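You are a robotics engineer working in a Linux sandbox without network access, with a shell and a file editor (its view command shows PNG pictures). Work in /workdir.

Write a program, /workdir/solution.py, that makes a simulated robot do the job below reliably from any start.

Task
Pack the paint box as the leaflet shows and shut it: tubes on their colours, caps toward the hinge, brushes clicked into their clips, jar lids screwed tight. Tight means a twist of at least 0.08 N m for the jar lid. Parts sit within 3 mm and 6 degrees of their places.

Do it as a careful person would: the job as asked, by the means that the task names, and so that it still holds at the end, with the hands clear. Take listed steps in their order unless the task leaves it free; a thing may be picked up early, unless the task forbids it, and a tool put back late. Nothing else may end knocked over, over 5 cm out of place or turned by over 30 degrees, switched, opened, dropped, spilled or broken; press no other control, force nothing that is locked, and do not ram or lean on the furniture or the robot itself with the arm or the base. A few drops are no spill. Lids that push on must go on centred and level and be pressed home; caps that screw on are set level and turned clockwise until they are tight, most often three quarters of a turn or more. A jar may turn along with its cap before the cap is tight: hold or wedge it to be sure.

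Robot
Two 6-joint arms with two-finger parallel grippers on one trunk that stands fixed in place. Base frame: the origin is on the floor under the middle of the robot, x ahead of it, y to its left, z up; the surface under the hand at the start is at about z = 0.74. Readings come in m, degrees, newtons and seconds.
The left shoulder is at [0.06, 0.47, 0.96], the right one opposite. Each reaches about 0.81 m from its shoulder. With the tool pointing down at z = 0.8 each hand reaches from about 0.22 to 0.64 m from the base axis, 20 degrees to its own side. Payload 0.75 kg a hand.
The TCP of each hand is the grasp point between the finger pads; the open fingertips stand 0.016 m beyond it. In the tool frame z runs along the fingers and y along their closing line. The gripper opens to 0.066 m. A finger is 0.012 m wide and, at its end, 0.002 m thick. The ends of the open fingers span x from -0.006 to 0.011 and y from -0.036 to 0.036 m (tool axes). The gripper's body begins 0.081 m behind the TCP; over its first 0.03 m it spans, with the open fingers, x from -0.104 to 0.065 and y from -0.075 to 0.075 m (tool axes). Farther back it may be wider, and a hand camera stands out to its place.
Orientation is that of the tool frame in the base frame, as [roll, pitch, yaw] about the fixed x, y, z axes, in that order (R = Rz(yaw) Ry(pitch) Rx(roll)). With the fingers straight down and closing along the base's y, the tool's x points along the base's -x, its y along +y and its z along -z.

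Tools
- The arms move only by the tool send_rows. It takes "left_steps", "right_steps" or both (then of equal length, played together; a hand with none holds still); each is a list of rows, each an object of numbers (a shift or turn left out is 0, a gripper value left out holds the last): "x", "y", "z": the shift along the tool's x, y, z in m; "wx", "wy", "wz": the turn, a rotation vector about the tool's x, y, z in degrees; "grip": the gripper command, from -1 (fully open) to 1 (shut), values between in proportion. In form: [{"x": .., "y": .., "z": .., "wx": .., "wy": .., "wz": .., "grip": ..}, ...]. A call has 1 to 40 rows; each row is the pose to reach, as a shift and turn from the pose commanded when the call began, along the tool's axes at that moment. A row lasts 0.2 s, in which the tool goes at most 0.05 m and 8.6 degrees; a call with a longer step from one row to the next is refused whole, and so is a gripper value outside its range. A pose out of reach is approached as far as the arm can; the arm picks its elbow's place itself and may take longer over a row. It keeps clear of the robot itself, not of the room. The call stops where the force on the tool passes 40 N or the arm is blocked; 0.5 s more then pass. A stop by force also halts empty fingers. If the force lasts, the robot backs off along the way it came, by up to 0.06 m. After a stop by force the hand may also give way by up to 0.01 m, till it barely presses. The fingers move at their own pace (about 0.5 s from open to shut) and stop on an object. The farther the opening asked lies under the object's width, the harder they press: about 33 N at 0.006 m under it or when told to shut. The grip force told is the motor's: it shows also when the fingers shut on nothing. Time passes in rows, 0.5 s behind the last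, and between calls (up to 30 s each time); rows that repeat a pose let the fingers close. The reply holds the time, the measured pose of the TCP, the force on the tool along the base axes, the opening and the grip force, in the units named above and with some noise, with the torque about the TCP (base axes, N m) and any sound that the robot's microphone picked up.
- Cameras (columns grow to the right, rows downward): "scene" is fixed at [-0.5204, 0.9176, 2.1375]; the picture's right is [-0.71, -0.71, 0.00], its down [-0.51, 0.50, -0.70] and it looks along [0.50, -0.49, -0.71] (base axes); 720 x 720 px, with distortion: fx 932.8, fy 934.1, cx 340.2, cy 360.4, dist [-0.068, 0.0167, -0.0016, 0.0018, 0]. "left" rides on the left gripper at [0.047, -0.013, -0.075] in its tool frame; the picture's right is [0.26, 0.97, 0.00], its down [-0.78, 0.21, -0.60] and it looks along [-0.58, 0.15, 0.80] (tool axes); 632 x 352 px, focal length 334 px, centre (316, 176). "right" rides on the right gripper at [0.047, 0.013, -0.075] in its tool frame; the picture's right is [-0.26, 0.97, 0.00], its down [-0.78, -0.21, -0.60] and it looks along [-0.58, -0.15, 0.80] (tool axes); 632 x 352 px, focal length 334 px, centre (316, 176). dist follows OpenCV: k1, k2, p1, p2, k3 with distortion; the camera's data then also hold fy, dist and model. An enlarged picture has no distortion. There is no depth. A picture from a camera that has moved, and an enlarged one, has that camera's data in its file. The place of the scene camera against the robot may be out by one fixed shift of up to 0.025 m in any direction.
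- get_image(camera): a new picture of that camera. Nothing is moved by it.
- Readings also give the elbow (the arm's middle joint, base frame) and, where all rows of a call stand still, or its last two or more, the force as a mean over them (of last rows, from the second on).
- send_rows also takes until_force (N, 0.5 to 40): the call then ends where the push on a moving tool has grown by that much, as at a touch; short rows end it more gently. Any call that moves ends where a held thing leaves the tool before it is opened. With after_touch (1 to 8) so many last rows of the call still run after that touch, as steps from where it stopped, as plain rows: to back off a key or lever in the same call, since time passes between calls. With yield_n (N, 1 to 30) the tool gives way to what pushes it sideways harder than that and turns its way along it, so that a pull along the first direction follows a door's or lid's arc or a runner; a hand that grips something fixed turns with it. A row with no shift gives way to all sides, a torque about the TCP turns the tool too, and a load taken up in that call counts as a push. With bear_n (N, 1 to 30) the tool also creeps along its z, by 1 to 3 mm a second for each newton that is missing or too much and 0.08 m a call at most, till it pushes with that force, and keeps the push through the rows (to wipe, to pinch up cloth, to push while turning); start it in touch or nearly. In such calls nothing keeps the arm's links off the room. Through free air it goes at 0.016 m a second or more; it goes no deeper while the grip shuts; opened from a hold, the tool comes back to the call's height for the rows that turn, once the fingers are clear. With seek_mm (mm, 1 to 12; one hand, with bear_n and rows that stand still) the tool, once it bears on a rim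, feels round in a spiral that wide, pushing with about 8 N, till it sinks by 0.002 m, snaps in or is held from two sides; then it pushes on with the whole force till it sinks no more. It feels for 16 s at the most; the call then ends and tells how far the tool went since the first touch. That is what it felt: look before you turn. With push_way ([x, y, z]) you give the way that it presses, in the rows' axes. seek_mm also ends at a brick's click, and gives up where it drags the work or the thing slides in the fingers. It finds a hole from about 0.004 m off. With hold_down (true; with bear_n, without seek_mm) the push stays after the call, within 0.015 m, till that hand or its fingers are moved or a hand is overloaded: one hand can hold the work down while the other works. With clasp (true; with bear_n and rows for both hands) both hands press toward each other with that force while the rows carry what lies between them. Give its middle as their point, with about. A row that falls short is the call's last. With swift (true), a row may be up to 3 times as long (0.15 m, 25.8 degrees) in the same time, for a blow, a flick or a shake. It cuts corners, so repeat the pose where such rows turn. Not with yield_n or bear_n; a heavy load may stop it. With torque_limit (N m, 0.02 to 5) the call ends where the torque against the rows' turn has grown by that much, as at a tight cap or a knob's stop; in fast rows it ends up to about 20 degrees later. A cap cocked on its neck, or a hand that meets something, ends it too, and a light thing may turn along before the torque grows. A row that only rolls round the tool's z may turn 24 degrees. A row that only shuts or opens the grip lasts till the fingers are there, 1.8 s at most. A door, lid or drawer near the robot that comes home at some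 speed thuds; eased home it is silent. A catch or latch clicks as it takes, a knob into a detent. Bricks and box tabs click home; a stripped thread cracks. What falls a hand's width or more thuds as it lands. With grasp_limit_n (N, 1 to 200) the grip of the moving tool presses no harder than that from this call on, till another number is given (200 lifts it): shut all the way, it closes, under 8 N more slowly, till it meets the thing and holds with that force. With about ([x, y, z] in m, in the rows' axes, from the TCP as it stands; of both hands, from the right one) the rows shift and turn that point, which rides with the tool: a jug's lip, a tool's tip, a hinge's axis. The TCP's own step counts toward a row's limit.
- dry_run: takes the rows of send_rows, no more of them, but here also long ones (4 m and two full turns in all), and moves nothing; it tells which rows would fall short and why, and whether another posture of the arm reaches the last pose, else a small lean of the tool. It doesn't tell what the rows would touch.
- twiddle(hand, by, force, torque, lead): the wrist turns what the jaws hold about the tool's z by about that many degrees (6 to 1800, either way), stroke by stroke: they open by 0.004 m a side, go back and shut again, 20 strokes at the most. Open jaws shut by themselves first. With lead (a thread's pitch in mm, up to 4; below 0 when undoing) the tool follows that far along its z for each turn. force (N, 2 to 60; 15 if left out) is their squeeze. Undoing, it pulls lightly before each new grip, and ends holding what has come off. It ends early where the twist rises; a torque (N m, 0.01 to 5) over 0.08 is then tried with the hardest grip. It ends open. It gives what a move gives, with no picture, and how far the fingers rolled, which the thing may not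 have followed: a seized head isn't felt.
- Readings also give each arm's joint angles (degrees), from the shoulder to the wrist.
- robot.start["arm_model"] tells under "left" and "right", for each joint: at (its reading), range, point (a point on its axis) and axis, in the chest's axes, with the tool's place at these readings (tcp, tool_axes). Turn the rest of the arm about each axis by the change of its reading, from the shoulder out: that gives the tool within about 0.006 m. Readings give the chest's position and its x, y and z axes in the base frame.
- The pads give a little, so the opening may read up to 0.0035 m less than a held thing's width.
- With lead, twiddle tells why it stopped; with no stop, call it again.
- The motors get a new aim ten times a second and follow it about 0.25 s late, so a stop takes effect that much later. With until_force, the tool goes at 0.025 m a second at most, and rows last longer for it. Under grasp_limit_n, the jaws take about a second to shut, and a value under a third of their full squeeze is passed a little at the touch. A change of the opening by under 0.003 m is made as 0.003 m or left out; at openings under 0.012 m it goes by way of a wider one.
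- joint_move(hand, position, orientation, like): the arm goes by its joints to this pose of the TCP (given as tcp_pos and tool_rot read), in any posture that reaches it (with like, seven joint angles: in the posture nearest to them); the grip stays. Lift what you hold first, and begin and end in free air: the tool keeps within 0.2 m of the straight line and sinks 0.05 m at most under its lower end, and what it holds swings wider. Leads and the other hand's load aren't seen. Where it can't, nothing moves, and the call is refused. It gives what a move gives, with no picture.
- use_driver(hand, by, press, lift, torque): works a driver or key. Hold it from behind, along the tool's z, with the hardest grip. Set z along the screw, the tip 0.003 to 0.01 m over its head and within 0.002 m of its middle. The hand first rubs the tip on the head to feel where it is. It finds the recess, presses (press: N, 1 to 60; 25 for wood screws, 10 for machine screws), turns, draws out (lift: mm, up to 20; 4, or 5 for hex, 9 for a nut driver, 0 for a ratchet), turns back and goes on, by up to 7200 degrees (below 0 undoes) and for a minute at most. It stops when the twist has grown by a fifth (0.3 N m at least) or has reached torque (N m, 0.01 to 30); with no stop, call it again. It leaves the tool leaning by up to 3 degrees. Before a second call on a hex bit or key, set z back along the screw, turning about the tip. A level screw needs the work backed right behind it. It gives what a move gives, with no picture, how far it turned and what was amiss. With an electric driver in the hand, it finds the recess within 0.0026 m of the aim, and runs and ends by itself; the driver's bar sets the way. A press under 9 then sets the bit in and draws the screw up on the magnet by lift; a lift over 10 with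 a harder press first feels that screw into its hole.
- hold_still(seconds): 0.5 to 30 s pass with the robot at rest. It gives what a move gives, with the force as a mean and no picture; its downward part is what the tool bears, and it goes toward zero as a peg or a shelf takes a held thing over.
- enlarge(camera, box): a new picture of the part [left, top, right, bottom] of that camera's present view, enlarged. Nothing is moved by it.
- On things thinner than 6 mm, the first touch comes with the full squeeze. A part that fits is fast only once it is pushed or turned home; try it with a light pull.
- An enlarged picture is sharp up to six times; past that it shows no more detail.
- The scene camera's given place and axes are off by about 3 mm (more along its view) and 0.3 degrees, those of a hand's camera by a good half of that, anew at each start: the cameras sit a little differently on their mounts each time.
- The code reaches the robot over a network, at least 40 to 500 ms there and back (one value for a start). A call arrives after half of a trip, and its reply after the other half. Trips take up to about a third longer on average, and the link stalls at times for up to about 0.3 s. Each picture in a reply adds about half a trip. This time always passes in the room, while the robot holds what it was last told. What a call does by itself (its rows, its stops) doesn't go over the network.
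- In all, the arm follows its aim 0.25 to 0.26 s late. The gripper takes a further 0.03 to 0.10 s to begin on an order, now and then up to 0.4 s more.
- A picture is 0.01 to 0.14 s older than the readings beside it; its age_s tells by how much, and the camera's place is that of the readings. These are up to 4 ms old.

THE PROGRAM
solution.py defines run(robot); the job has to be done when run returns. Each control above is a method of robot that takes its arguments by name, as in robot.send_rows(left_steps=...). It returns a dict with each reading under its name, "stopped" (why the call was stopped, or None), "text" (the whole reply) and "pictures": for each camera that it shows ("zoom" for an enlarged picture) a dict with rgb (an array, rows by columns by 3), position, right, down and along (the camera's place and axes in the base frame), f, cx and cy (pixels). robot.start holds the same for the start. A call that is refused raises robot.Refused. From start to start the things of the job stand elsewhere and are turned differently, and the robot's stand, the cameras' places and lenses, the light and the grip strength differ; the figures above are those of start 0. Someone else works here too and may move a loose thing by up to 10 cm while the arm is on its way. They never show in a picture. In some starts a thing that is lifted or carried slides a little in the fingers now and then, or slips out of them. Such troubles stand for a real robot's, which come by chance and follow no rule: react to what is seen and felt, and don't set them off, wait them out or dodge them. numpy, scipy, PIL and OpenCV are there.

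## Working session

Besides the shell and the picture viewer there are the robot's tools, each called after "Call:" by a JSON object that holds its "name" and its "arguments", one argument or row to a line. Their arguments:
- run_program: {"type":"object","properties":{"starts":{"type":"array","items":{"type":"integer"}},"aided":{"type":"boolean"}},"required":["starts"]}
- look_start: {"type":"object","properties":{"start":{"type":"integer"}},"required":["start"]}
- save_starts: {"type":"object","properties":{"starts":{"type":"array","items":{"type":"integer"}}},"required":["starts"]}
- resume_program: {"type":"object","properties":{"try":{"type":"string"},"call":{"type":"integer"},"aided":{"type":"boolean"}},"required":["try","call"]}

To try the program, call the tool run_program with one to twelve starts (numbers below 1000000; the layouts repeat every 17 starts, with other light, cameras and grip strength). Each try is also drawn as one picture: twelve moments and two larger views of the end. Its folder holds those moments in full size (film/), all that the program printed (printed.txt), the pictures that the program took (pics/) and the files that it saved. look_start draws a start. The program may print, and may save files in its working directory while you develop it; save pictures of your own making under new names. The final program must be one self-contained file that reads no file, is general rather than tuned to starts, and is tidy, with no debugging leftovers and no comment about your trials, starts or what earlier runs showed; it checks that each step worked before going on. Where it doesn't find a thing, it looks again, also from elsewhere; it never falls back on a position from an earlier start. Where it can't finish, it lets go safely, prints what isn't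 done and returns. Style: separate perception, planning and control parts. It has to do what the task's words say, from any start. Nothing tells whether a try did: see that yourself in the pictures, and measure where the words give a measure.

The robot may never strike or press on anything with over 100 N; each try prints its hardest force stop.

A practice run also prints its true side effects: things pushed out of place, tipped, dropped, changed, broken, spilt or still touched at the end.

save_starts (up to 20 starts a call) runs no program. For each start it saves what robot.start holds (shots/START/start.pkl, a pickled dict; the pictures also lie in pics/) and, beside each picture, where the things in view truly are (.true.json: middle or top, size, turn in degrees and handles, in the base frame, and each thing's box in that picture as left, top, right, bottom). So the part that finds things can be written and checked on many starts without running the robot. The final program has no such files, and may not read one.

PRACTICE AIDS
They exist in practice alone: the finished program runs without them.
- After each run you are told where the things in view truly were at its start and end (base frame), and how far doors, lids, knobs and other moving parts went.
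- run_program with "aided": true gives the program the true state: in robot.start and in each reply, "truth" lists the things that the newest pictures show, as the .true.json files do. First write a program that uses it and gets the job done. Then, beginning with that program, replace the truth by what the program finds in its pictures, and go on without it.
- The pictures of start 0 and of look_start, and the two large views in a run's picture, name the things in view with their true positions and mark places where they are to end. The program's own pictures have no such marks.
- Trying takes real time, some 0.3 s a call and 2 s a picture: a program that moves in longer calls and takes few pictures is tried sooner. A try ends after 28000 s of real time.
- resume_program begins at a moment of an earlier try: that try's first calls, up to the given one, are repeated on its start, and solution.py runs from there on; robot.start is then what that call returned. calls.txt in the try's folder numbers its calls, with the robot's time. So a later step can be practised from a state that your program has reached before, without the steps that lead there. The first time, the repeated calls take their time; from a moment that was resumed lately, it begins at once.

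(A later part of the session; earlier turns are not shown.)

```bash
cd /workdir; cat src/00_geometry.py src/10_shapes.py
```

```text
"""Packs the paint box as its leaflet shows and shuts it.

Lengths are in millimetres and angles in degrees; a pose is a 4 x 4 matrix in the base frame.
The file has five parts: geometry and shapes, perception, planning, control, and the job.
"""
import contextlib
import copy
import dataclasses
import functools
import heapq
import itertools
import math
from dataclasses import dataclass

import cv2
import numpy as np
from scipy import ndimage
from scipy.spatial import ConvexHull
from scipy.spatial.transform import Rotation

# ======================================================================================
# Geometry
# ======================================================================================

X, Y, Z = np.eye(3)
DOWN = np.diag([-1.0, 1.0, -1.0])
TABLE = 740.0
SIDES = ("left", "right")
OUTWARD = {"left": 1, "right": -1}


class Trouble(Exception):
    """A step did not work; it may be tried anew after a fresh look."""


def turn(vector):
    """The rotation matrix of a rotation vector."""
    return cv2.Rodrigues(np.radians(np.asarray(vector, float)))[0]


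def turn_of(rotation):
    """The rotation vector of a rotation matrix."""
    return Rotation.from_matrix(rotation[:3, :3]).as_rotvec(degrees=True)


def pose(place=(0, 0, 0), rotation=None):
    result = np.eye(4)
    result[:3, 3] = place
    if rotation is not None:
        result[:3, :3] = rotation
    return result


def level_pose(x, y, z, yaw):
    return pose((x, y, z), turn(Z * yaw))


HALF_TURN = level_pose(0, 0, 0, 180)


def yaw_of(frame):
    return math.degrees(math.atan2(frame[1, 0] - frame[0, 1], frame[0, 0] + frame[1, 1]))


def rolled(frame, angle):
    """A pose turned about its own y axis."""
    return frame @ pose(rotation=turn(Y * angle))


def roll_of(frame):
    return -math.degrees(math.asin(frame[2, 0]))


def inverse(frame):
    return pose(-frame[:3, :3].T @ frame[:3, 3], frame[:3, :3].T)


def apply(frame, points):
    return np.asarray(points, float) @ frame[:3, :3].T + frame[:3, 3]


def shifted(frame, shift):
    return pose(frame[:3, 3] + shift, frame[:3, :3])


def motion(six):
    """The pose of a shift and a rotation vector."""
    return pose(six[:3], turn(six[3:]))


def six_of(frame):
    return np.r_[frame[:3, 3], turn_of(frame)]


def between(start, end, share):
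    return start @ motion(six_of(inverse(start) @ end) * share)


def gap(first, second):
    """Distance and angle between two poses."""
    six = six_of(inverse(first) @ second)
    return norm(six[:3]), norm(six[3:])


def is_near(first, second, distance, angle):
    return bool(np.all(np.less(gap(first, second), (distance, angle))))


def grid(*axes):
    return np.stack(np.meshgrid(*axes, indexing="ij"), -1).reshape(-1, len(axes))


def first_of(entry):
    return entry[0]


def norm(vectors):
    return np.linalg.norm(vectors, axis=-1)


def unit(vectors):
    return vectors / np.maximum(norm(vectors), 1e-12)[..., None]


def wrap(angle, period=360.0):
    return (angle + period / 2) % period - period / 2


def angle_between(first, second):
    return math.degrees(math.acos(np.clip(unit(first) @ unit(second), -1, 1)))


SHOULDER = {"left": np.array([60.0, 470.0, 960.0]), "right": np.array([60.0, -470.0, 960.0])}
UPPER_ARM = np.array([60.0, 0.0, 300.0])
FOREARM = 300.0
HAND_LENGTH = 200.0
JOINT_LOW = np.array([-170.0, -60.0, 22.0, -115.0, 14.0, -168.0])
JOINT_HIGH = np.array([170.0, 68.5, 165.0, 115.0, 121.0, 168.0])


def arm_frames(side, joints):
    """Elbow, wrist and tool pose at joints (swing, shoulder, elbow, roll, pitch, spin)."""
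    upper = turn(Z * joints[0]) @ turn(Y * joints[1])
    fore = upper @ turn(Y * joints[2])
    hand = fore @ turn(Z * joints[3]) @ turn(Y * joints[4]) @ turn(Z * joints[5])
    elbow = SHOULDER[side] + upper @ UPPER_ARM
    wrist = elbow + fore[:, 2] * FOREARM
    return elbow, wrist, pose(wrist + hand[:, 2] * HAND_LENGTH, hand)


def tool_at(side, joints):
    return arm_frames(side, joints)[2]


def joints_at(side, tool):
    """The elbow-up joints for a tool pose; the arm is stretched if the pose is too far."""
    wrist = tool[:3, 3] - tool[:3, 2] * HAND_LENGTH - SHOULDER[side]
    upper, offset = norm(UPPER_ARM), math.atan2(UPPER_ARM[0], UPPER_ARM[2])
    cosine = (wrist @ wrist - upper ** 2 - FOREARM ** 2) / (2 * upper * FOREARM)
    bend = math.acos(min(1.0, max(-1.0, cosine)))
    lean = math.atan2(math.hypot(wrist[0], wrist[1]), wrist[2])
    lean -= math.atan2(FOREARM * math.sin(bend), upper + FOREARM * math.cos(bend))
    arm = np.degrees([math.atan2(wrist[1], wrist[0]), lean - offset, bend + offset])
    hand = (turn(Z * arm[0]) @ turn(Y * (arm[1] + arm[2]))).T @ tool[:3, :3]
    return np.r_[arm, np.degrees([math.atan2(hand[1, 2], hand[0, 2]),
                                  math.acos(min(1.0, max(-1.0, hand[2, 2]))),
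                                  math.atan2(hand[2, 1], -hand[2, 0])])]


def joint_room(joints):
    """Degrees left to the nearest limit of the working range; negative outside it."""
    return min((joints - JOINT_LOW).min(), (JOINT_HIGH - joints).min())


# ======================================================================================
# Shapes. The box's own frame lies under its middle: x toward the jars, y toward the hinge.
# A part's own frame lies in its middle; a tube's cap is at +y, a brush's bristles are at +x.
# ======================================================================================

COLOURS = {
    "table": (99, 121, 147), "wood": (200, 168, 126), "floor": (155, 127, 94), "brass": (145, 102, 32),
    "brown": (85, 58, 42), "white": (195, 195, 195), "yellow": (198, 172, 48), "orange": (188, 106, 44),
    "red": (168, 56, 52), "purple": (99, 60, 144), "blue": (56, 80, 168), "green": (49, 118, 81),
    "black": (54, 56, 59), "metal": (145, 145, 145), "amber": (152, 94, 41), "cream": (229, 214, 155),
    "teal": (38, 74, 86), "bristle": (198, 180, 143), "paper": (222, 222, 222), "print": (190, 190, 190)}
TUBE_COLOURS = ("white", "yellow", "orange", "red", "purple", "blue", "green")
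BRUSH_RADIUS = {"red": 3.5, "blue": 4.5, "black": 5.5}
SLOT_X = -125.0 + 33.0 * np.arange(7)
TUBE_PLAY = (-2.4, 3.0)
CLIP_X = (-67.0, 13.0)
CLIP_Y = 26.1 + 27.0 * np.arange(3)
POCKETS = ((117.0, -67.0, 17.6), (117.0, -14.0, 17.6), (117.0, 55.0, 25.6))
BOX_HALF = (148.0, 110.5)
FLOOR, DIVIDER_TOP, POCKET_TOP, RIM, REST_HEIGHT = 8.0, 17.0, 19.0, 36.0, 12.0
LID_TIGHT, THREAD_LENGTH, THREAD_PITCH = 41.8, 5.7, 3.0
HINGE = np.array([0.0, 111.3, RIM])
COVER_OPEN = 105.0
PAD = np.array([3.2, 0.0, 16.0])
WIDE = 66.0


@dataclass(eq=False)
class Piece:
    """A convex piece of a thing, of one colour."""
    corners: np.ndarray
    colour: str


class Shape:
    """Convex pieces with their faces and edges."""

    def __init__(self, pieces):
        self.pieces = pieces
        planes, self.first_plane, edges = [], [], []
        for piece in pieces:
            hull = ConvexHull(piece.corners)
            self.first_plane.append(sum(map(len, planes)))
            planes.append(np.unique(hull.equations.round(5), axis=0))
            for face, neighbours in enumerate(hull.neighbors):
                for corner, other in enumerate(neighbours):
                    normals = hull.equations[[face, other], :3]
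                    if other > face and normals[0] @ normals[1] < 0.99999:
                        edges.append(np.r_[piece.corners[np.delete(hull.simplices[face], corner)], normals])
        self.planes, self.edges = np.concatenate(planes).astype(np.float32), np.array(edges)
        self.piece_of_plane = np.repeat(np.arange(len(pieces)), [len(faces) for faces in planes])
        self.colours = np.array([list(COLOURS).index(piece.colour) for piece in pieces])
        self.corners = np.concatenate([piece.corners for piece in pieces])
        self.half = np.abs(self.corners).max(0)
        self.radius = norm(self.corners).max()
        self.bounds = np.array([(piece.corners.min(0), piece.corners.max(0)) for piece in pieces])

    def cast(self, eye, rays):
        """How far each ray goes till it meets the shape, with the colour and the normal there."""
        slope = rays.astype(np.float32) @ self.planes[:, :3].T + np.float32(1e-12)
        far = -(self.planes[:, :3] @ eye.astype(np.float32) + self.planes[:, 3]) / slope
        entries = np.where(slope < 0, far, -np.inf)
        enter = np.maximum.reduceat(entries, self.first_plane, axis=1)
        leave = np.minimum.reduceat(np.where(slope > 0, far, np.inf), self.first_plane, axis=1)
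        enter[(enter > leave) | (enter < 0)] = np.inf
        piece = enter.argmin(1)
        plane = np.where(self.piece_of_plane == piece[:, None], entries, -np.inf).argmax(1)
        return enter.min(1), self.colours[piece], self.planes[plane, :3]


def block(xs, ys, zs, colour):
    return Piece(np.array(list(itertools.product(xs, ys, zs)), float), colour)


def rounded_block(half_x, half_y, zs, bevels, colour):
    """A block with bevelled upright edges and a bevel below and above."""
    corners = []
    for z, way, bevel in zip(zs, (1, -1), bevels):
        for sx, sy in itertools.product((-1, 1), (-1, 1)):
            corners += [(sx * half_x, sy * (half_y - 2), z + way * bevel),
                        (sx * (half_x - 2), sy * half_y, z + way * bevel),
                        (sx * (half_x - 2), sy * (half_y - 2), z)]
    return Piece(np.array(corners), colour)


def round_piece(axis, sections, colour, count=20):
    """A piece through elliptic sections (place along the axis, half width, half height)."""
    angles = np.arange(count) * 2 * np.pi / count
    rings = [np.insert(np.c_[width * np.cos(angles), height * np.sin(angles)], axis, at, axis=1)
             for at, width, height in sections]
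    return Piece(np.concatenate(rings), colour)


def walls(x, y, half_x, half_y, thickness, zs):
    """Four walls round an opening."""
    outer_x, outer_y = half_x + thickness, half_y + thickness
    return [wall for s in (-1, 1) for wall in (
        block((x + s * half_x, x + s * outer_x), (y - outer_y, y + outer_y), zs, "wood"),
        block((x - outer_x, x + outer_x), (y + s * half_y, y + s * outer_y), zs, "wood"))]


def tube_shape(colour):
    return Shape([block((-13.3, 13.3), (-49, -44), (-0.8, 0.8), "metal"),
                  round_piece(1, ((-44, 13.3, 1.0), (-38.7, 12.6, 2.5)), "white"),
                  round_piece(1, ((-38.7, 12.6, 2.5), (-10, 9.8, 8.4)), colour),
                  round_piece(1, ((-10, 9.8, 8.4), (-1.3, 9.5, 9.5)), "white"),
                  round_piece(1, ((-1.3, 9.5, 9.5), (30, 9.5, 9.5)), colour),
                  round_piece(1, ((30, 9.5, 9.5), (35, 4.5, 4.5)), "metal"),
                  round_piece(1, ((36.5, 7, 7), (49, 6, 6)), colour),
                  block((-4.5, 4.5), (6, 28.5), (8, 9.6), "print")])


def brush_shape(colour):
    r = BRUSH_RADIUS[colour]
    return Shape([round_piece(0, ((-105, 0.55 * r, 0.55 * r), (-52.5, r, r), (52, r, r)), colour, 16),
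                  round_piece(0, ((52, r, r), (82.3, 0.9 * r, 0.9 * r)), "metal", 16),
                  round_piece(0, ((82.3, 0.85 * r, 0.85 * r), (104.3, 0.55 * r, 0.55 * r)), "bristle", 16)])


def cover_at(angle):
    """The pose of the box's lid in the box's frame."""
    return pose(HINGE, turn(-X * angle)) @ pose(-HINGE)


def moved_pieces(frame, pieces):
    return [Piece(apply(frame, piece.corners), piece.colour) for piece in pieces]


JAR = Shape([rounded_block(16.75, 16.75, (-17.8, 8), (1.8, 1.8), "amber"),
             round_piece(2, ((8, 13.8, 13.8), (16.7, 13.8, 13.8), (18, 12.5, 12.5)), "amber", 32),
             round_piece(2, ((17, 11.15, 11.15), (18.1, 11.15, 11.15)), "cream", 32),
             block((-17.2, 17.2), (-12.5, 12.5), (-11, 3), "print"),
             block((-12.5, 12.5), (-17.2, 17.2), (-11, 3), "print")])
TIN = Shape([rounded_block(16.6, 24.8, (-19, 11), (1.6, 0), "teal"),
             rounded_block(16.8, 25, (11, 19), (0, 1.6), "metal"),
             block((-9.1, 9.1), (-18.2, 18.2), (18, 19.2), "paper"), block((-6, 6), (-16, 16), (18, 19.3), "print")])
LID = Shape([round_piece(2, ((-5, 17, 17), (4.3, 17, 17), (5, 16.3, 16.3)), "black", 32)])
REST = Shape([block((x - 5, x + 5), (-55, 55), (0, 12), "white") for x in (-40, 40)]
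             + [block((x - 5, x + 5), (y - 5, y + 5), (12, 19), "white")
                for x in (-40, 40) for y in (-50, -16.7, 16.7, 50)] + [block((-35, 35), (-8, 8), (0, 4), "white")])
BOX_SOLID = (walls(0, 0, 140, 102.5, 8, (0, RIM))
             + [block((-140, 140), (-102.5, 102.5), (0, FLOOR), "floor"),
                block((-140, 89), (1.25, 6.25), (FLOOR, 22), "wood")]
             + [block((x + 15, x + 18), (-102.5, 1.25), (FLOOR, DIVIDER_TOP), "wood") for x in SLOT_X]
             + [wall for x, y, half in POCKETS for wall in walls(x, y, 17.6, half, 3, (FLOOR, POCKET_TOP))]
             + [block((x - 4, x + 4), (y - r - 2.3, y + r + 2.3), (FLOOR, 23 + r), "brass")
                for x in CLIP_X for y, r in zip(CLIP_Y, BRUSH_RADIUS.values())]
             + [block((-48, 48), (-132, -110.5), (14, 24), "brown")])
BOX = Shape(BOX_SOLID
            + [block((x - 10, x + 10), (-84.9, -19.9), (FLOOR, 8.35), c) for x, c in zip(SLOT_X, TUBE_COLOURS)]
            + [block((x - 11, x + 11), (1.25, 6.25), (22, 22.4), c) for x, c in zip(SLOT_X, TUBE_COLOURS)]
            + [block((-53, -1), (y - 5, y + 5), (FLOOR, 8.35), c) for y, c in zip(CLIP_Y, BRUSH_RADIUS)])
COVER = Shape(walls(0, 0, 140, 102.5, 8, (RIM, 56))
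              + [block((-148, 148), (-110.5, 110.5), (54, 60), "wood"),
                 block((-14, 14), (-122, -110.5), (44, 56), "brass")])
OPEN_BOX = Shape(BOX.pieces + moved_pieces(cover_at(COVER_OPEN), COVER.pieces))
BOX_HULL, COVER_HULL = (Shape([block((-148, 148), (-110.5, 110.5), zs, "wood")]) for zs in ((0, RIM), (RIM, 60)))
SHUT_BOX = Shape(BOX_SOLID[:4] + BOX_SOLID[-1:] + COVER.pieces)

# The straight outlines of a finger (outer edge, inner edge, tip) and the body behind them;
# y counts outward from the pad.
FINGER_LINES = np.array([[(8.44, 1.97, 16), (18.99, 24.38, -36)], [(-1.51, -0.05, 16), (-21.22, 5.32, -40)],
                         [(8.44, -0.04, 16.14), (-1.51, -0.04, 16.14)]])
FINGER_ROOT = np.array([(x, y, z) for y in (6, 38) for x, z in ((18, -38), (24, -42), (27, -50), (28, -66), (-34, -66))]
                       + [(-21, 6, -38), (-21, 24, -38)], float)


@functools.lru_cache(maxsize=200)
def hand_balls(opening):
    """Balls (x, y, z, radius) that cover the hand, with a margin that grows away from the tips."""
    balls = []
    for up in (0, 3, 6, 10, 14, 19, 25, 32, 40, 48, 56, 68, 80):
        xs = np.linspace(-1.5 - 0.352 * up, np.interp(up, (0, 52, 64), (8.4, 19, 30)), 3)
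        for spread in (0.095 * up, np.interp(up, (0, 52, 62), (2, 24.4, 38))):
            balls += [(x, s * (opening / 2 + spread), PAD[2] - up, 0.05 * up) for x in xs for s in (-1, 1)]
    balls += [(x, y, -89, 22) for x in (-20, 16) for y in (-61, -41, -20, 0, 20, 41, 61)]
    balls += [(50, y, -83, 22) for y in (-20, 0, 20)]
    balls += [(x, y, z, 24) for x in (-98, -76) for y in (-9, 9) for z in (-116, -130)]
    balls += [(-45, 0, -135, 28), (0, 0, -120, 40), (0, 0, -160, 40), (0, 0, -200, 40)]
    return np.array(balls, float)


def arm_balls(side, joints, hand):
    """The hand's balls and those of the forearm, in the base frame."""
    elbow, wrist, tool = arm_frames(side, joints)
    forearm = np.c_[wrist + np.outer(np.linspace(0.1, 1, 8), elbow - wrist), np.full(8, 40.0)]
    return np.r_[np.c_[apply(tool, hand[:, :3]), hand[:, 3]], forearm]
```

```bash
cd /workdir; cat src/20_vision.py src/25_things.py
```

```text
# ======================================================================================
# Perception: pictures, and fitting shapes to them
# ======================================================================================

PALETTE = np.array(list(COLOURS.values()), float)
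COLOUR = {name: index for index, name in enumerate(COLOURS)}
MOUNT = {side: pose((47.1, -12.4 * s, -75.2), turn(Z * (90 - 14.84 * s)) @ turn(X * -36.62))
         for side, s in zip(SIDES, (1, -1))}


def tint_of(rgb):
    """Two numbers for the hue and strength of a colour, and one for its brightness."""
    return np.log(rgb + 14.0) @ np.array([[0.707, 0.408, 0.333], [-0.707, 0.408, 0.333], [0, -0.816, 0.333]], rgb.dtype)


def cast_into(eye, rays, bodies):
    """Depth, colour, normal and body (-1: the table) that each ray meets first; bodies are (shape, pose)."""
    depth = np.minimum((TABLE - eye[2]) / np.minimum(rays[:, 2], -1e-6), 1e5)
    colour, body, normal = np.full(len(rays), COLOUR["table"]), np.full(len(rays), -1), np.tile(Z, (len(rays), 1))
    for index, (shape, frame) in enumerate(bodies):
        near = np.flatnonzero(norm(np.cross(rays, frame[:3, 3] - eye)) < shape.radius)
        if len(near):
            far, paint, facing = shape.cast(apply(inverse(frame), eye), rays[near] @ frame[:3, :3])
            hit = far < depth[near]
            depth[near[hit]], colour[near[hit]], body[near[hit]] = far[hit], paint[hit], index
            normal[near[hit]] = facing[hit] @ frame[:3, :3].T
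    return depth, colour, normal, body


def shaded(colour, normal):
    return PALETTE[colour] * (0.66 + 0.34 * np.clip(normal[:, 2:], 0, 1))


class View:
    """A picture with its camera's pose and a mask of the pixels that the robot doesn't hide."""

    def __init__(self, picture, camera):
        self.rgb = np.asarray(picture["rgb"], np.float32)
        self.camera, self.focal = camera, float(picture["f"])
        self.centre = np.array([picture["cx"], picture["cy"]], float) - 0.5
        self.size = np.array(self.rgb.shape[1::-1])
        self.free = np.zeros(self.rgb.shape[:2], np.uint8)
        self.free[3:-3, 3:-3] = 1
        self.gain, self.odds = np.ones(3, np.float32), None
        self.side = self.tool = self.box = None

    @property
    def eye(self):
        return self.camera[:3, 3]

    def project(self, points):
        local = (points - self.eye) @ self.camera[:3, :3]
        return local[..., :2] / np.maximum(local[..., 2:], 3.0) * self.focal + self.centre

    def rays(self, pixels):
        return unit(np.c_[(pixels - self.centre) / self.focal, np.ones(len(pixels))] @ self.camera[:3, :3].T)

    def on_level(self, pixels, height):
        rays = self.rays(pixels)
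        return self.eye + rays * ((height - self.eye[2]) / np.minimum(rays[:, 2:], -1e-3))

    def index(self, pixels):
        """Row and column of each pixel; those outside land on the masked border."""
        whole = np.clip(pixels + 0.5, 0, self.size - 1).astype(np.intp)
        return whole[..., 1], whole[..., 0]

    def shows(self, points):
        return self.free[self.index(self.project(points))] > 0

    def hide_fingers(self, tool, opening):
        for points, s in itertools.product((FINGER_LINES.reshape(-1, 3), FINGER_ROOT), (1, -1)):
            if points is not FINGER_ROOT:
                points = np.r_[points, [(19, 5, -36), (-21, 24, -40)]]
            pixels = self.project(apply(tool, (points + Y * opening / 2) * (1, s, 1)))
            outline = cv2.convexHull(pixels.astype(np.int32))
            cv2.fillConvexPoly(self.free, outline, 0)
            cv2.polylines(self.free, [outline], True, 0, 7)

    def hide_balls(self, balls):
        depth = (balls[:, :3] - self.eye) @ self.camera[:3, 2]
        for pixel, radius, far in zip(self.project(balls[:, :3]), balls[:, 3], depth):
            if far > 60:
                cv2.circle(self.free, tuple(map(int, pixel)), int((radius + 12) * self.focal / far), 0, -1)

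    def balance(self, world):
        """Takes out exposure and colour cast by the table and the wood in view."""
        pixels = grid(*(np.linspace(8, size - 8, 26) for size in self.size))
        pixels = pixels[self.free[self.index(pixels)] > 0]
        rays = self.rays(pixels)
        depth, colour, normal, _ = cast_into(self.eye, rays, world.bodies())
        known = world.on_table(self.eye + rays * depth[:, None]) & (colour <= COLOUR["floor"])
        if known.sum() >= 12:
            ratios = np.log(shaded(colour, normal) / (self.rgb[self.index(pixels)] + 1))[known]
            brightness = ratios.mean(1, keepdims=True)
            cast = np.clip(np.median(ratios - brightness, axis=0), -0.25, 0.25)
            self.gain = np.exp(np.median(brightness) + cast).astype(np.float32)

    def likeness(self):
        """For each pixel and colour of the palette, how well they agree (0 to 1)."""
        if self.odds is None:
            tints = tint_of(cv2.GaussianBlur(self.rgb, (0, 0), 0.8) * self.gain)
            misfit = np.empty((len(PALETTE),) + self.free.shape, np.float32)
            for index, tint in enumerate(tint_of(PALETTE)):
                strength = norm(tint[:2])
                hue = unit(tint[:2] + 1e-6)
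                axes = np.array([[*hue, 0], [-hue[1], hue[0], 0], [0, 0, 1]])
                spread = (0.08 + 0.17 * strength, 0.07 + 0.08 * strength, 0.45)
                misfit[index] = (((tints - tint.astype(np.float32)) @ (axes.T / spread).astype(np.float32)) ** 2).sum(2)
            self.odds = np.exp(-0.25 * (misfit - np.minimum(misfit.min(0), 8)))
        return self.odds


@dataclass
class Outline:
    """Points on the edges of a shape that should show, in its own frame, and what to expect across them."""
    points: np.ndarray
    across: np.ndarray
    contrast: np.ndarray


def outline_of(view, shape, frame, others):
    start, end, first, second = shape.edges.transpose(1, 0, 2)
    sight = apply(inverse(frame), view.eye) - start
    front, back = (sight * first).sum(1) > 0, (sight * second).sum(1) > 0
    useful = (front != back) | (front & ((first * second).sum(1) < 0.5))
    start, end = start[useful], end[useful]
    marks = np.r_[0, np.cumsum(norm(end - start))]
    spacing = max(4 * norm(frame[:3, 3] - view.eye) / view.focal, marks[-1] / 5000)
    along = np.arange(spacing / 2, marks[-1], spacing)
    edge = np.searchsorted(marks, along) - 1
    tangent = unit(end - start)[edge]
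    points = start[edge] + tangent * (along - marks[edge])[:, None]
    shown = np.flatnonzero(view.shows(apply(frame, points)))
    shown = shown[::len(shown) // 1500 + 1]
    points, tangent = points[shown], tangent[shown]

    bodies = [(shape, frame)] + others
    sight = apply(frame, points) - view.eye
    pixels = view.project(apply(frame, points))
    run = view.project(apply(frame, points + 0.1 * tangent)) - pixels
    across = unit(run[:, ::-1] * (-1, 1))
    seen = cast_into(view.eye, unit(sight), bodies)[0] > norm(sight) - 1.0
    points, pixels, across = points[seen], pixels[seen], across[seen]
    sides = [cast_into(view.eye, view.rays(pixels + s * 1.2 * across), bodies) for s in (-1, 1)]
    before, after = (shaded(colour, normal) for _, colour, normal, _ in sides)
    contrast, grey = after - before, unit(after + before)
    telling = contrast - 0.65 * grey * (contrast * grey).sum(1, keepdims=True)
    good = ((norm(contrast) > 48) | (norm(telling) > 30)) & ((sides[0][3] == 0) | (sides[1][3] == 0))
    good &= (sides[0][1] != sides[1][1]) | (sides[0][1] == COLOUR["wood"])
    for _, colour, _, _ in sides:
        good &= ~np.isin(colour, (COLOUR["print"], COLOUR["brass"], COLOUR["brown"]))
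    hue = (tint_of(after) - tint_of(before))[:, :2]
    hue = unit(hue) * (norm(hue) > 0.2)[:, None]
    return Outline(points[good], across[good], np.c_[unit(telling), hue][good])


def edge_profiles(view, pixels, across, contrast, reach):
    """The strength of the expected edge at each half pixel across it, by its contrast in colour or, where a
    shadow upsets that, in hue alone. The robot's pixels count as none."""
    offsets = np.arange(-reach - 1.5, reach + 1.6, 0.5)
    line = pixels[:, None] + across[:, None] * offsets[:, None]
    side = (across[:, ::-1] * (-1, 1))[:, None]
    colours = sum(cv2.remap(view.rgb, (line + s * side).astype(np.float32), None, cv2.INTER_LINEAR,
                            borderMode=cv2.BORDER_REPLICATE) for s in (-1.2, 0, 1.2)) * view.gain / 3
    colours = np.concatenate([colours, 55 * tint_of(colours)[..., :2]], axis=2)
    slope = 2 * ndimage.gaussian_filter1d(colours, 1.6, axis=1, order=1, mode="nearest")
    matches = []
    for part, least in ((slice(0, 3), 0.45), (slice(3, 5), 0.8)):
        matching = (slope[..., part] * contrast[:, None, part]).sum(2)
        matches.append(matching * np.clip(matching / (norm(slope[..., part]) + 1e-6) / least, 0, 1))
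    return offsets, np.maximum(*matches) * view.free[view.index(line)]


def strongest(offsets, profiles, reach):
    """Where each profile has its best peak, near ones preferred, and how strong that is."""
    inner = profiles[:, 1:-1]
    peaks = (inner >= profiles[:, :-2]) & (inner > profiles[:, 2:])
    worth = np.sqrt(np.maximum(inner, 0)) * peaks * np.exp(-0.5 * (offsets[1:-1] / reach) ** 2)
    rows, best = np.arange(len(profiles)), worth.argmax(1) + 1
    before, peak, after = (profiles[rows, best + step] for step in (-1, 0, 1))
    finer = 0.25 * (before - after) / np.minimum(before - 2 * peak + after, -1e-6)
    return offsets[best] + np.clip(finer, -0.3, 0.3), peak * (worth.max(1) > 0)


def edge_rates(view, frame, points, across):
    """How many pixels each edge point goes across its edge for a unit of each of the six motions."""
    local = apply(inverse(view.camera) @ frame, points)
    push = np.c_[across, -(across * local[:, :2]).sum(1) / local[:, 2]] * view.focal / local[:, 2:]
    push = push @ view.camera[:3, :3].T @ frame[:3, :3]
    return np.c_[push, np.radians(np.cross(points, push))]


def firm_rates(view, frame, outline):
    """The edge rates, but an edge that runs almost along x or y tells nothing of the place along that axis."""
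    rates = edge_rates(view, frame, outline.points, outline.across)
    rates[:, :2] *= np.abs(rates[:, :2]) > 0.13 * norm(rates[:, :3])[:, None]
    return rates


@dataclass
class Fit:
    """A pose found in a picture, the share and number of edge points that support it, and its covariance."""
    pose: np.ndarray
    support: float = 0.0
    count: int = 0
    spread: np.ndarray = None


def best_shift(view, frame, outline, slack):
    """The shift along x and y and the turn about z, within the slack, that best lines the edges up."""
    rates = firm_rates(view, frame, outline)[:, [0, 1, 5]]
    typical = np.percentile(np.abs(rates), 97, axis=0) + 1e-6
    tries = grid(*(np.linspace(-far, far, 2 * int(min(far * rate / 1.5, most)) + 1) * (far * rate >= 1.5)
                   for far, rate, most in zip(slack, typical, (12, 12, 5))))
    pick = slice(None, None, len(rates) // 300 + 1)
    moves = tries @ rates[pick].T
    reach = min(math.ceil(np.abs(moves).max()), 70)
    pixels = view.project(apply(frame, outline.points[pick]))
    offsets, profiles = edge_profiles(view, pixels, outline.across[pick], outline.contrast[pick], reach)
    worth = ndimage.gaussian_filter1d(ndimage.maximum_filter1d(np.tanh(profiles / 12), 3, axis=1), 2, axis=1)
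    columns = np.clip(np.round((moves - offsets[0]) * 2).astype(int), 0, len(offsets) - 1)
    scores = worth[np.arange(len(worth)), columns].mean(1) - 0.02 * ((tries / (np.array(slack) + 1e-6)) ** 2).sum(1)
    x, y, yaw = tries[scores.argmax()]
    return frame @ level_pose(x, y, 0, yaw)


def spread_of(sigmas, axes=np.eye(3)):
    """The covariance of shifts along and turns about the given axes."""
    both = np.kron(np.eye(2), axes)
    return both @ np.diag(np.square(sigmas)) @ both.T


def fit_edges(view, shape, guess, spread, others=(), slack=None):
    """Fits a shape's edges. The spread is the covariance of the guess, in the shape's own axes."""
    frame, others, prior = guess, list(others), np.linalg.inv(spread)
    outline = outline_of(view, shape, frame, others)
    if slack is not None and len(outline.points) >= 8:
        frame = best_shift(view, frame, outline, slack)
    for reach, afresh in ((7, slack is not None), (4, False), (3, True), (2, False)):
        if afresh:
            outline = outline_of(view, shape, frame, others)
        if len(outline.points) < 8:
            return Fit(guess)
        pixels = view.project(apply(frame, outline.points))
        offsets, strength = strongest(*edge_profiles(view, pixels, outline.across, outline.contrast, reach), reach)
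        found = pixels + outline.across * offsets[:, None]
        trust = np.clip((strength - 2) / 6, 0, 1) * min(1.0, 150 / len(pixels)) / 1.5
        for _ in range(4):
            miss = ((found - view.project(apply(frame, outline.points))) * outline.across).sum(1)
            rates = firm_rates(view, frame, outline)
            weighted = rates.T * trust / (1 + (miss / (0.35 * reach)) ** 2)
            weight = weighted @ rates
            frame = frame @ motion(np.linalg.solve(weight + prior, weighted @ miss - prior @ six_of(inverse(guess) @ frame)))
    return Fit(frame, float(np.mean((np.abs(miss) < 1.6) & (strength > 3))), len(miss), np.linalg.inv(weight + prior))


def fit_mount(picture, side, opening):
    """The pose of a hand's camera in the tool frame, from the outlines of its fingers, and the share that agree."""
    view = View(picture, MOUNT[side])
    points, ways = [], []
    for s, ((start, end), span) in itertools.product((1, -1), zip(FINGER_LINES, ((0.06, 0.42), (0.05, 0.7), (0.25, 0.75)))):
        shares = np.linspace(*span, 20 if span[0] < 0.2 else 8)[:, None]
        points.append((start + shares * (end - start) + Y * opening / 2) * (1, s, 1))
        run = np.diff(view.project(points[-1][[0, -1]]), axis=0)[0]
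        way = unit(run[::-1] * (-1, 1))
        inside = view.project(np.array([0, s * (opening / 2 + 7), -8]))
        ways.append(np.tile(way * np.sign(way @ (view.project(points[-1][0]) - inside)), (len(shares), 1)))
    points, ways, frame = np.concatenate(points), np.concatenate(ways), np.eye(4)
    view.rgb = np.minimum(view.rgb, 130)
    for reach in (24, 16, 9, 5, 3):
        pixels = view.project(apply(frame, points))
        offsets, profiles = edge_profiles(view, pixels, ways, np.tile((0.577, 0.577, 0.577, 0, 0), (len(points), 1)), reach)
        behind = view.rgb[view.index(pixels[:, None] + ways[:, None] * (offsets[:, None] - 4))].mean(2)
        offsets, strength = strongest(offsets, profiles * (behind < 85), reach)
        found = pixels + ways * offsets[:, None]
        for _ in range(5):
            miss = ((found - view.project(apply(frame, points))) * ways).sum(1)
            rates = edge_rates(view, frame, points, ways)[:, :3]
            weighted = rates.T * (strength > 4) / (1 + (miss / (0.2 * reach)) ** 2)
            frame = shifted(frame, np.linalg.solve(weighted @ rates + 0.3 * np.eye(3), weighted @ miss - 0.3 * frame[:3, 3]))
    return inverse(frame) @ MOUNT[side], float(np.mean((np.abs(miss) < 0.8) & (strength > 4)))


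@dataclass(eq=False)
class Thing:
    """Something on the table. Its pose is None till it is found; doubt is how far off that pose may be."""
    kind: str
    colour: str
    shape: Shape
    height: float
    period: float
    steps: tuple
    pose: np.ndarray = None
    doubt: float = math.inf
    last: np.ndarray = None
    seat: np.ndarray = None
    in_box: np.ndarray = None
    placings: int = 0
    packed: bool = False
    turned: bool = False
    tight: bool = False

    def __str__(self):
        return f"{self.colour} {self.kind}" if self.kind in ("tube", "brush") else self.kind


def new_thing(kind, colour=None):
    """A thing with the height of its middle over what it lies on, its symmetry and its search steps."""
    if kind == "tube":
        return Thing(kind, colour, tube_shape(colour), 9.3, 360, (3.5, 5, 10))
    if kind == "brush":
        return Thing(kind, colour, brush_shape(colour), BRUSH_RADIUS[colour], 360, (7, 2.5, 3))
    return Thing(kind, *{"jar": ("amber", JAR, 18, 90, (4, 4, 15)), "tin": ("metal", TIN, 19, 180, (4, 4, 15)),
                         "lid": ("black", LID, 5, 1, (3, 3, 1)), "rest": ("white", REST, 0, 180, (5, 5, 6)),
                         "box": ("wood", OPEN_BOX, 0, 360, (12, 12, 8))}[kind])


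SCATTER = (np.arange(1, 601)[:, None] * np.array([0.8191725, 0.6710436, 0.5497005])) % 1


def colour_scores(view, thing, frame, shifts, others):
    """How well the picture's colours fit the thing at each shift, and what share of it shows there."""
    shape, own = thing.shape, COLOUR[thing.colour]
    low, high = shape.corners.min(0), shape.corners.max(0)
    rim = np.array([1, 1, 0]) * max(6.0, 0.25 * shape.half[:2].min())
    aims = apply(frame, low - rim + SCATTER[:600 if shape.radius > 80 else 300] * (high - low + 2 * rim))
    rays = unit(aims - view.eye)
    depth, colour, _, body = cast_into(view.eye, rays, [(shape, frame)])
    points = np.where(body[:, None] == 0, view.eye + rays * depth[:, None], aims)
    whole = ((body == 0) & (colour != COLOUR["print"])).sum()
    far, behind, _, _ = cast_into(view.eye, rays, others)
    keep = (colour != COLOUR["print"]) & (far > norm(points - view.eye) - 4)
    points, colour, behind, inside = points[keep], colour[keep], behind[keep], body[keep] == 0
    rows, columns = view.index(view.project(points.astype(np.float32) + shifts[:, None]))
    free = view.free[rows, columns]
    odds = view.likeness()[np.where(inside, colour, own), rows, columns] * free

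    def mean(values, weights, doubt):
        return values @ weights / (free @ weights + doubt * weights.sum() + 1e-6)
    within = mean(odds, inside / np.sqrt(np.bincount(colour, minlength=len(COLOURS))[colour] + 4.0), 0.06)
    within *= np.clip(mean(odds, 1.0 * (inside & (colour == own)), 0.02) / 0.55, 0, 1)
    spill = mean(odds + 0.1 * free, 1.0 * (~inside & (behind != own)), 0)
    bare = 1 - mean(free - view.likeness()[COLOUR["table"], rows, columns] * free,
                    1.0 * (~inside & (behind == COLOUR["table"])), 0.1)
    return within * (1.08 - 0.8 * spill) * np.clip(0.3 + 1.4 * bare, 0, 1), free @ (1.0 * inside) / max(whole, 1)


def match_colours(view, thing, frame, reach, others=(), finer=1.0):
    """The best pose within reach (x, y, turn) of the frame by colours alone, with its score."""
    best = (0.0, frame)
    axes = [np.arange(-(far // step), far // step + 1) * step for far, step in zip(reach, np.array(thing.steps) * finer)]
    for yaw in axes[2][np.abs(axes[2]) <= thing.period / 2]:
        turned = frame @ level_pose(0, 0, 0, yaw)
        shifts = (grid(*axes[:2]) @ turned[:3, :2].T).astype(np.float32)
        scores, shares = colour_scores(view, thing, turned, shifts, list(others))
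        scores = scores * np.clip(0.3 + 1.2 * shares, 0, 1)
        if scores.max() > best[0]:
            best = (float(scores.max()), shifted(turned, shifts[scores.argmax()]))
    return best


CELL = 4.0
CELLS = grid(np.arange(196, 840, CELL), np.arange(-720, 720, CELL)).reshape(161, 360, 2)


def at_level(places, height):
    return np.concatenate([places, np.full(places.shape[:-1] + (1,), height)], axis=-1)


def seeds_for(view, thing, cells, level, count, amid):
    """Up to so many places among the given cells that show the thing's colour best, amid another colour."""
    rows, columns = view.index(view.project(at_level(CELLS, level + thing.shape.half[2] * 0.7)))
    free = view.free[rows, columns].astype(np.float32)
    odds, ground = view.likeness()[[COLOUR[thing.colour], COLOUR[amid]]][:, rows, columns] * free
    blur = (4 if thing.kind == "brush" else 8) / CELL
    worth = ndimage.gaussian_filter(odds * cells, blur, mode="constant")
    worth -= 0.8 * ndimage.gaussian_filter(odds, 4 * blur, mode="nearest")
    worth *= np.clip(3 * ndimage.gaussian_filter(ground, 7) / (ndimage.gaussian_filter(free, 7) + 0.01), 0, 1)
    seeds = []
    while len(seeds) < count and worth.max() > 0.12:
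        seeds.append(CELLS[np.unravel_index(worth.argmax(), worth.shape)])
        worth[norm(CELLS - seeds[-1]) < min(60, thing.shape.radius * 1.2)] = 0
    return seeds


def search(view, thing, cells, level, others=(), count=4, amid="table"):
    """Likely poses of the thing with its middle at that level, the best first, with their scores."""
    found = []
    reach = np.maximum(thing.shape.half[:2] * 0.85, thing.steps[:2])
    for seed in seeds_for(view, thing, cells, level, count, amid):
        score, frame = match_colours(view, thing, level_pose(*seed, level, 0), (*reach, 180), others)
        if score > 0.12:
            found.append(match_colours(view, thing, frame, 1.01 * np.array(thing.steps), others, 1 / 3))
    return sorted(found, key=lambda entry: -entry[0])


def footprint_distance(shape, frame, places):
    """How far places (x, y) lie outside the rectangle under a shape; negative inside."""
    corners = shape.corners @ (turn(-Z * yaw_of(frame)) @ frame[:3, :3]).T
    low, high = corners.min(0)[:2], corners.max(0)[:2]
    local = (places - frame[:2, 3]) @ turn(Z * yaw_of(frame))[:2, :2]
    beyond = np.maximum(low - local, local - high)
    return norm(np.maximum(beyond, 0)) + np.minimum(beyond.max(-1), 0)
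```

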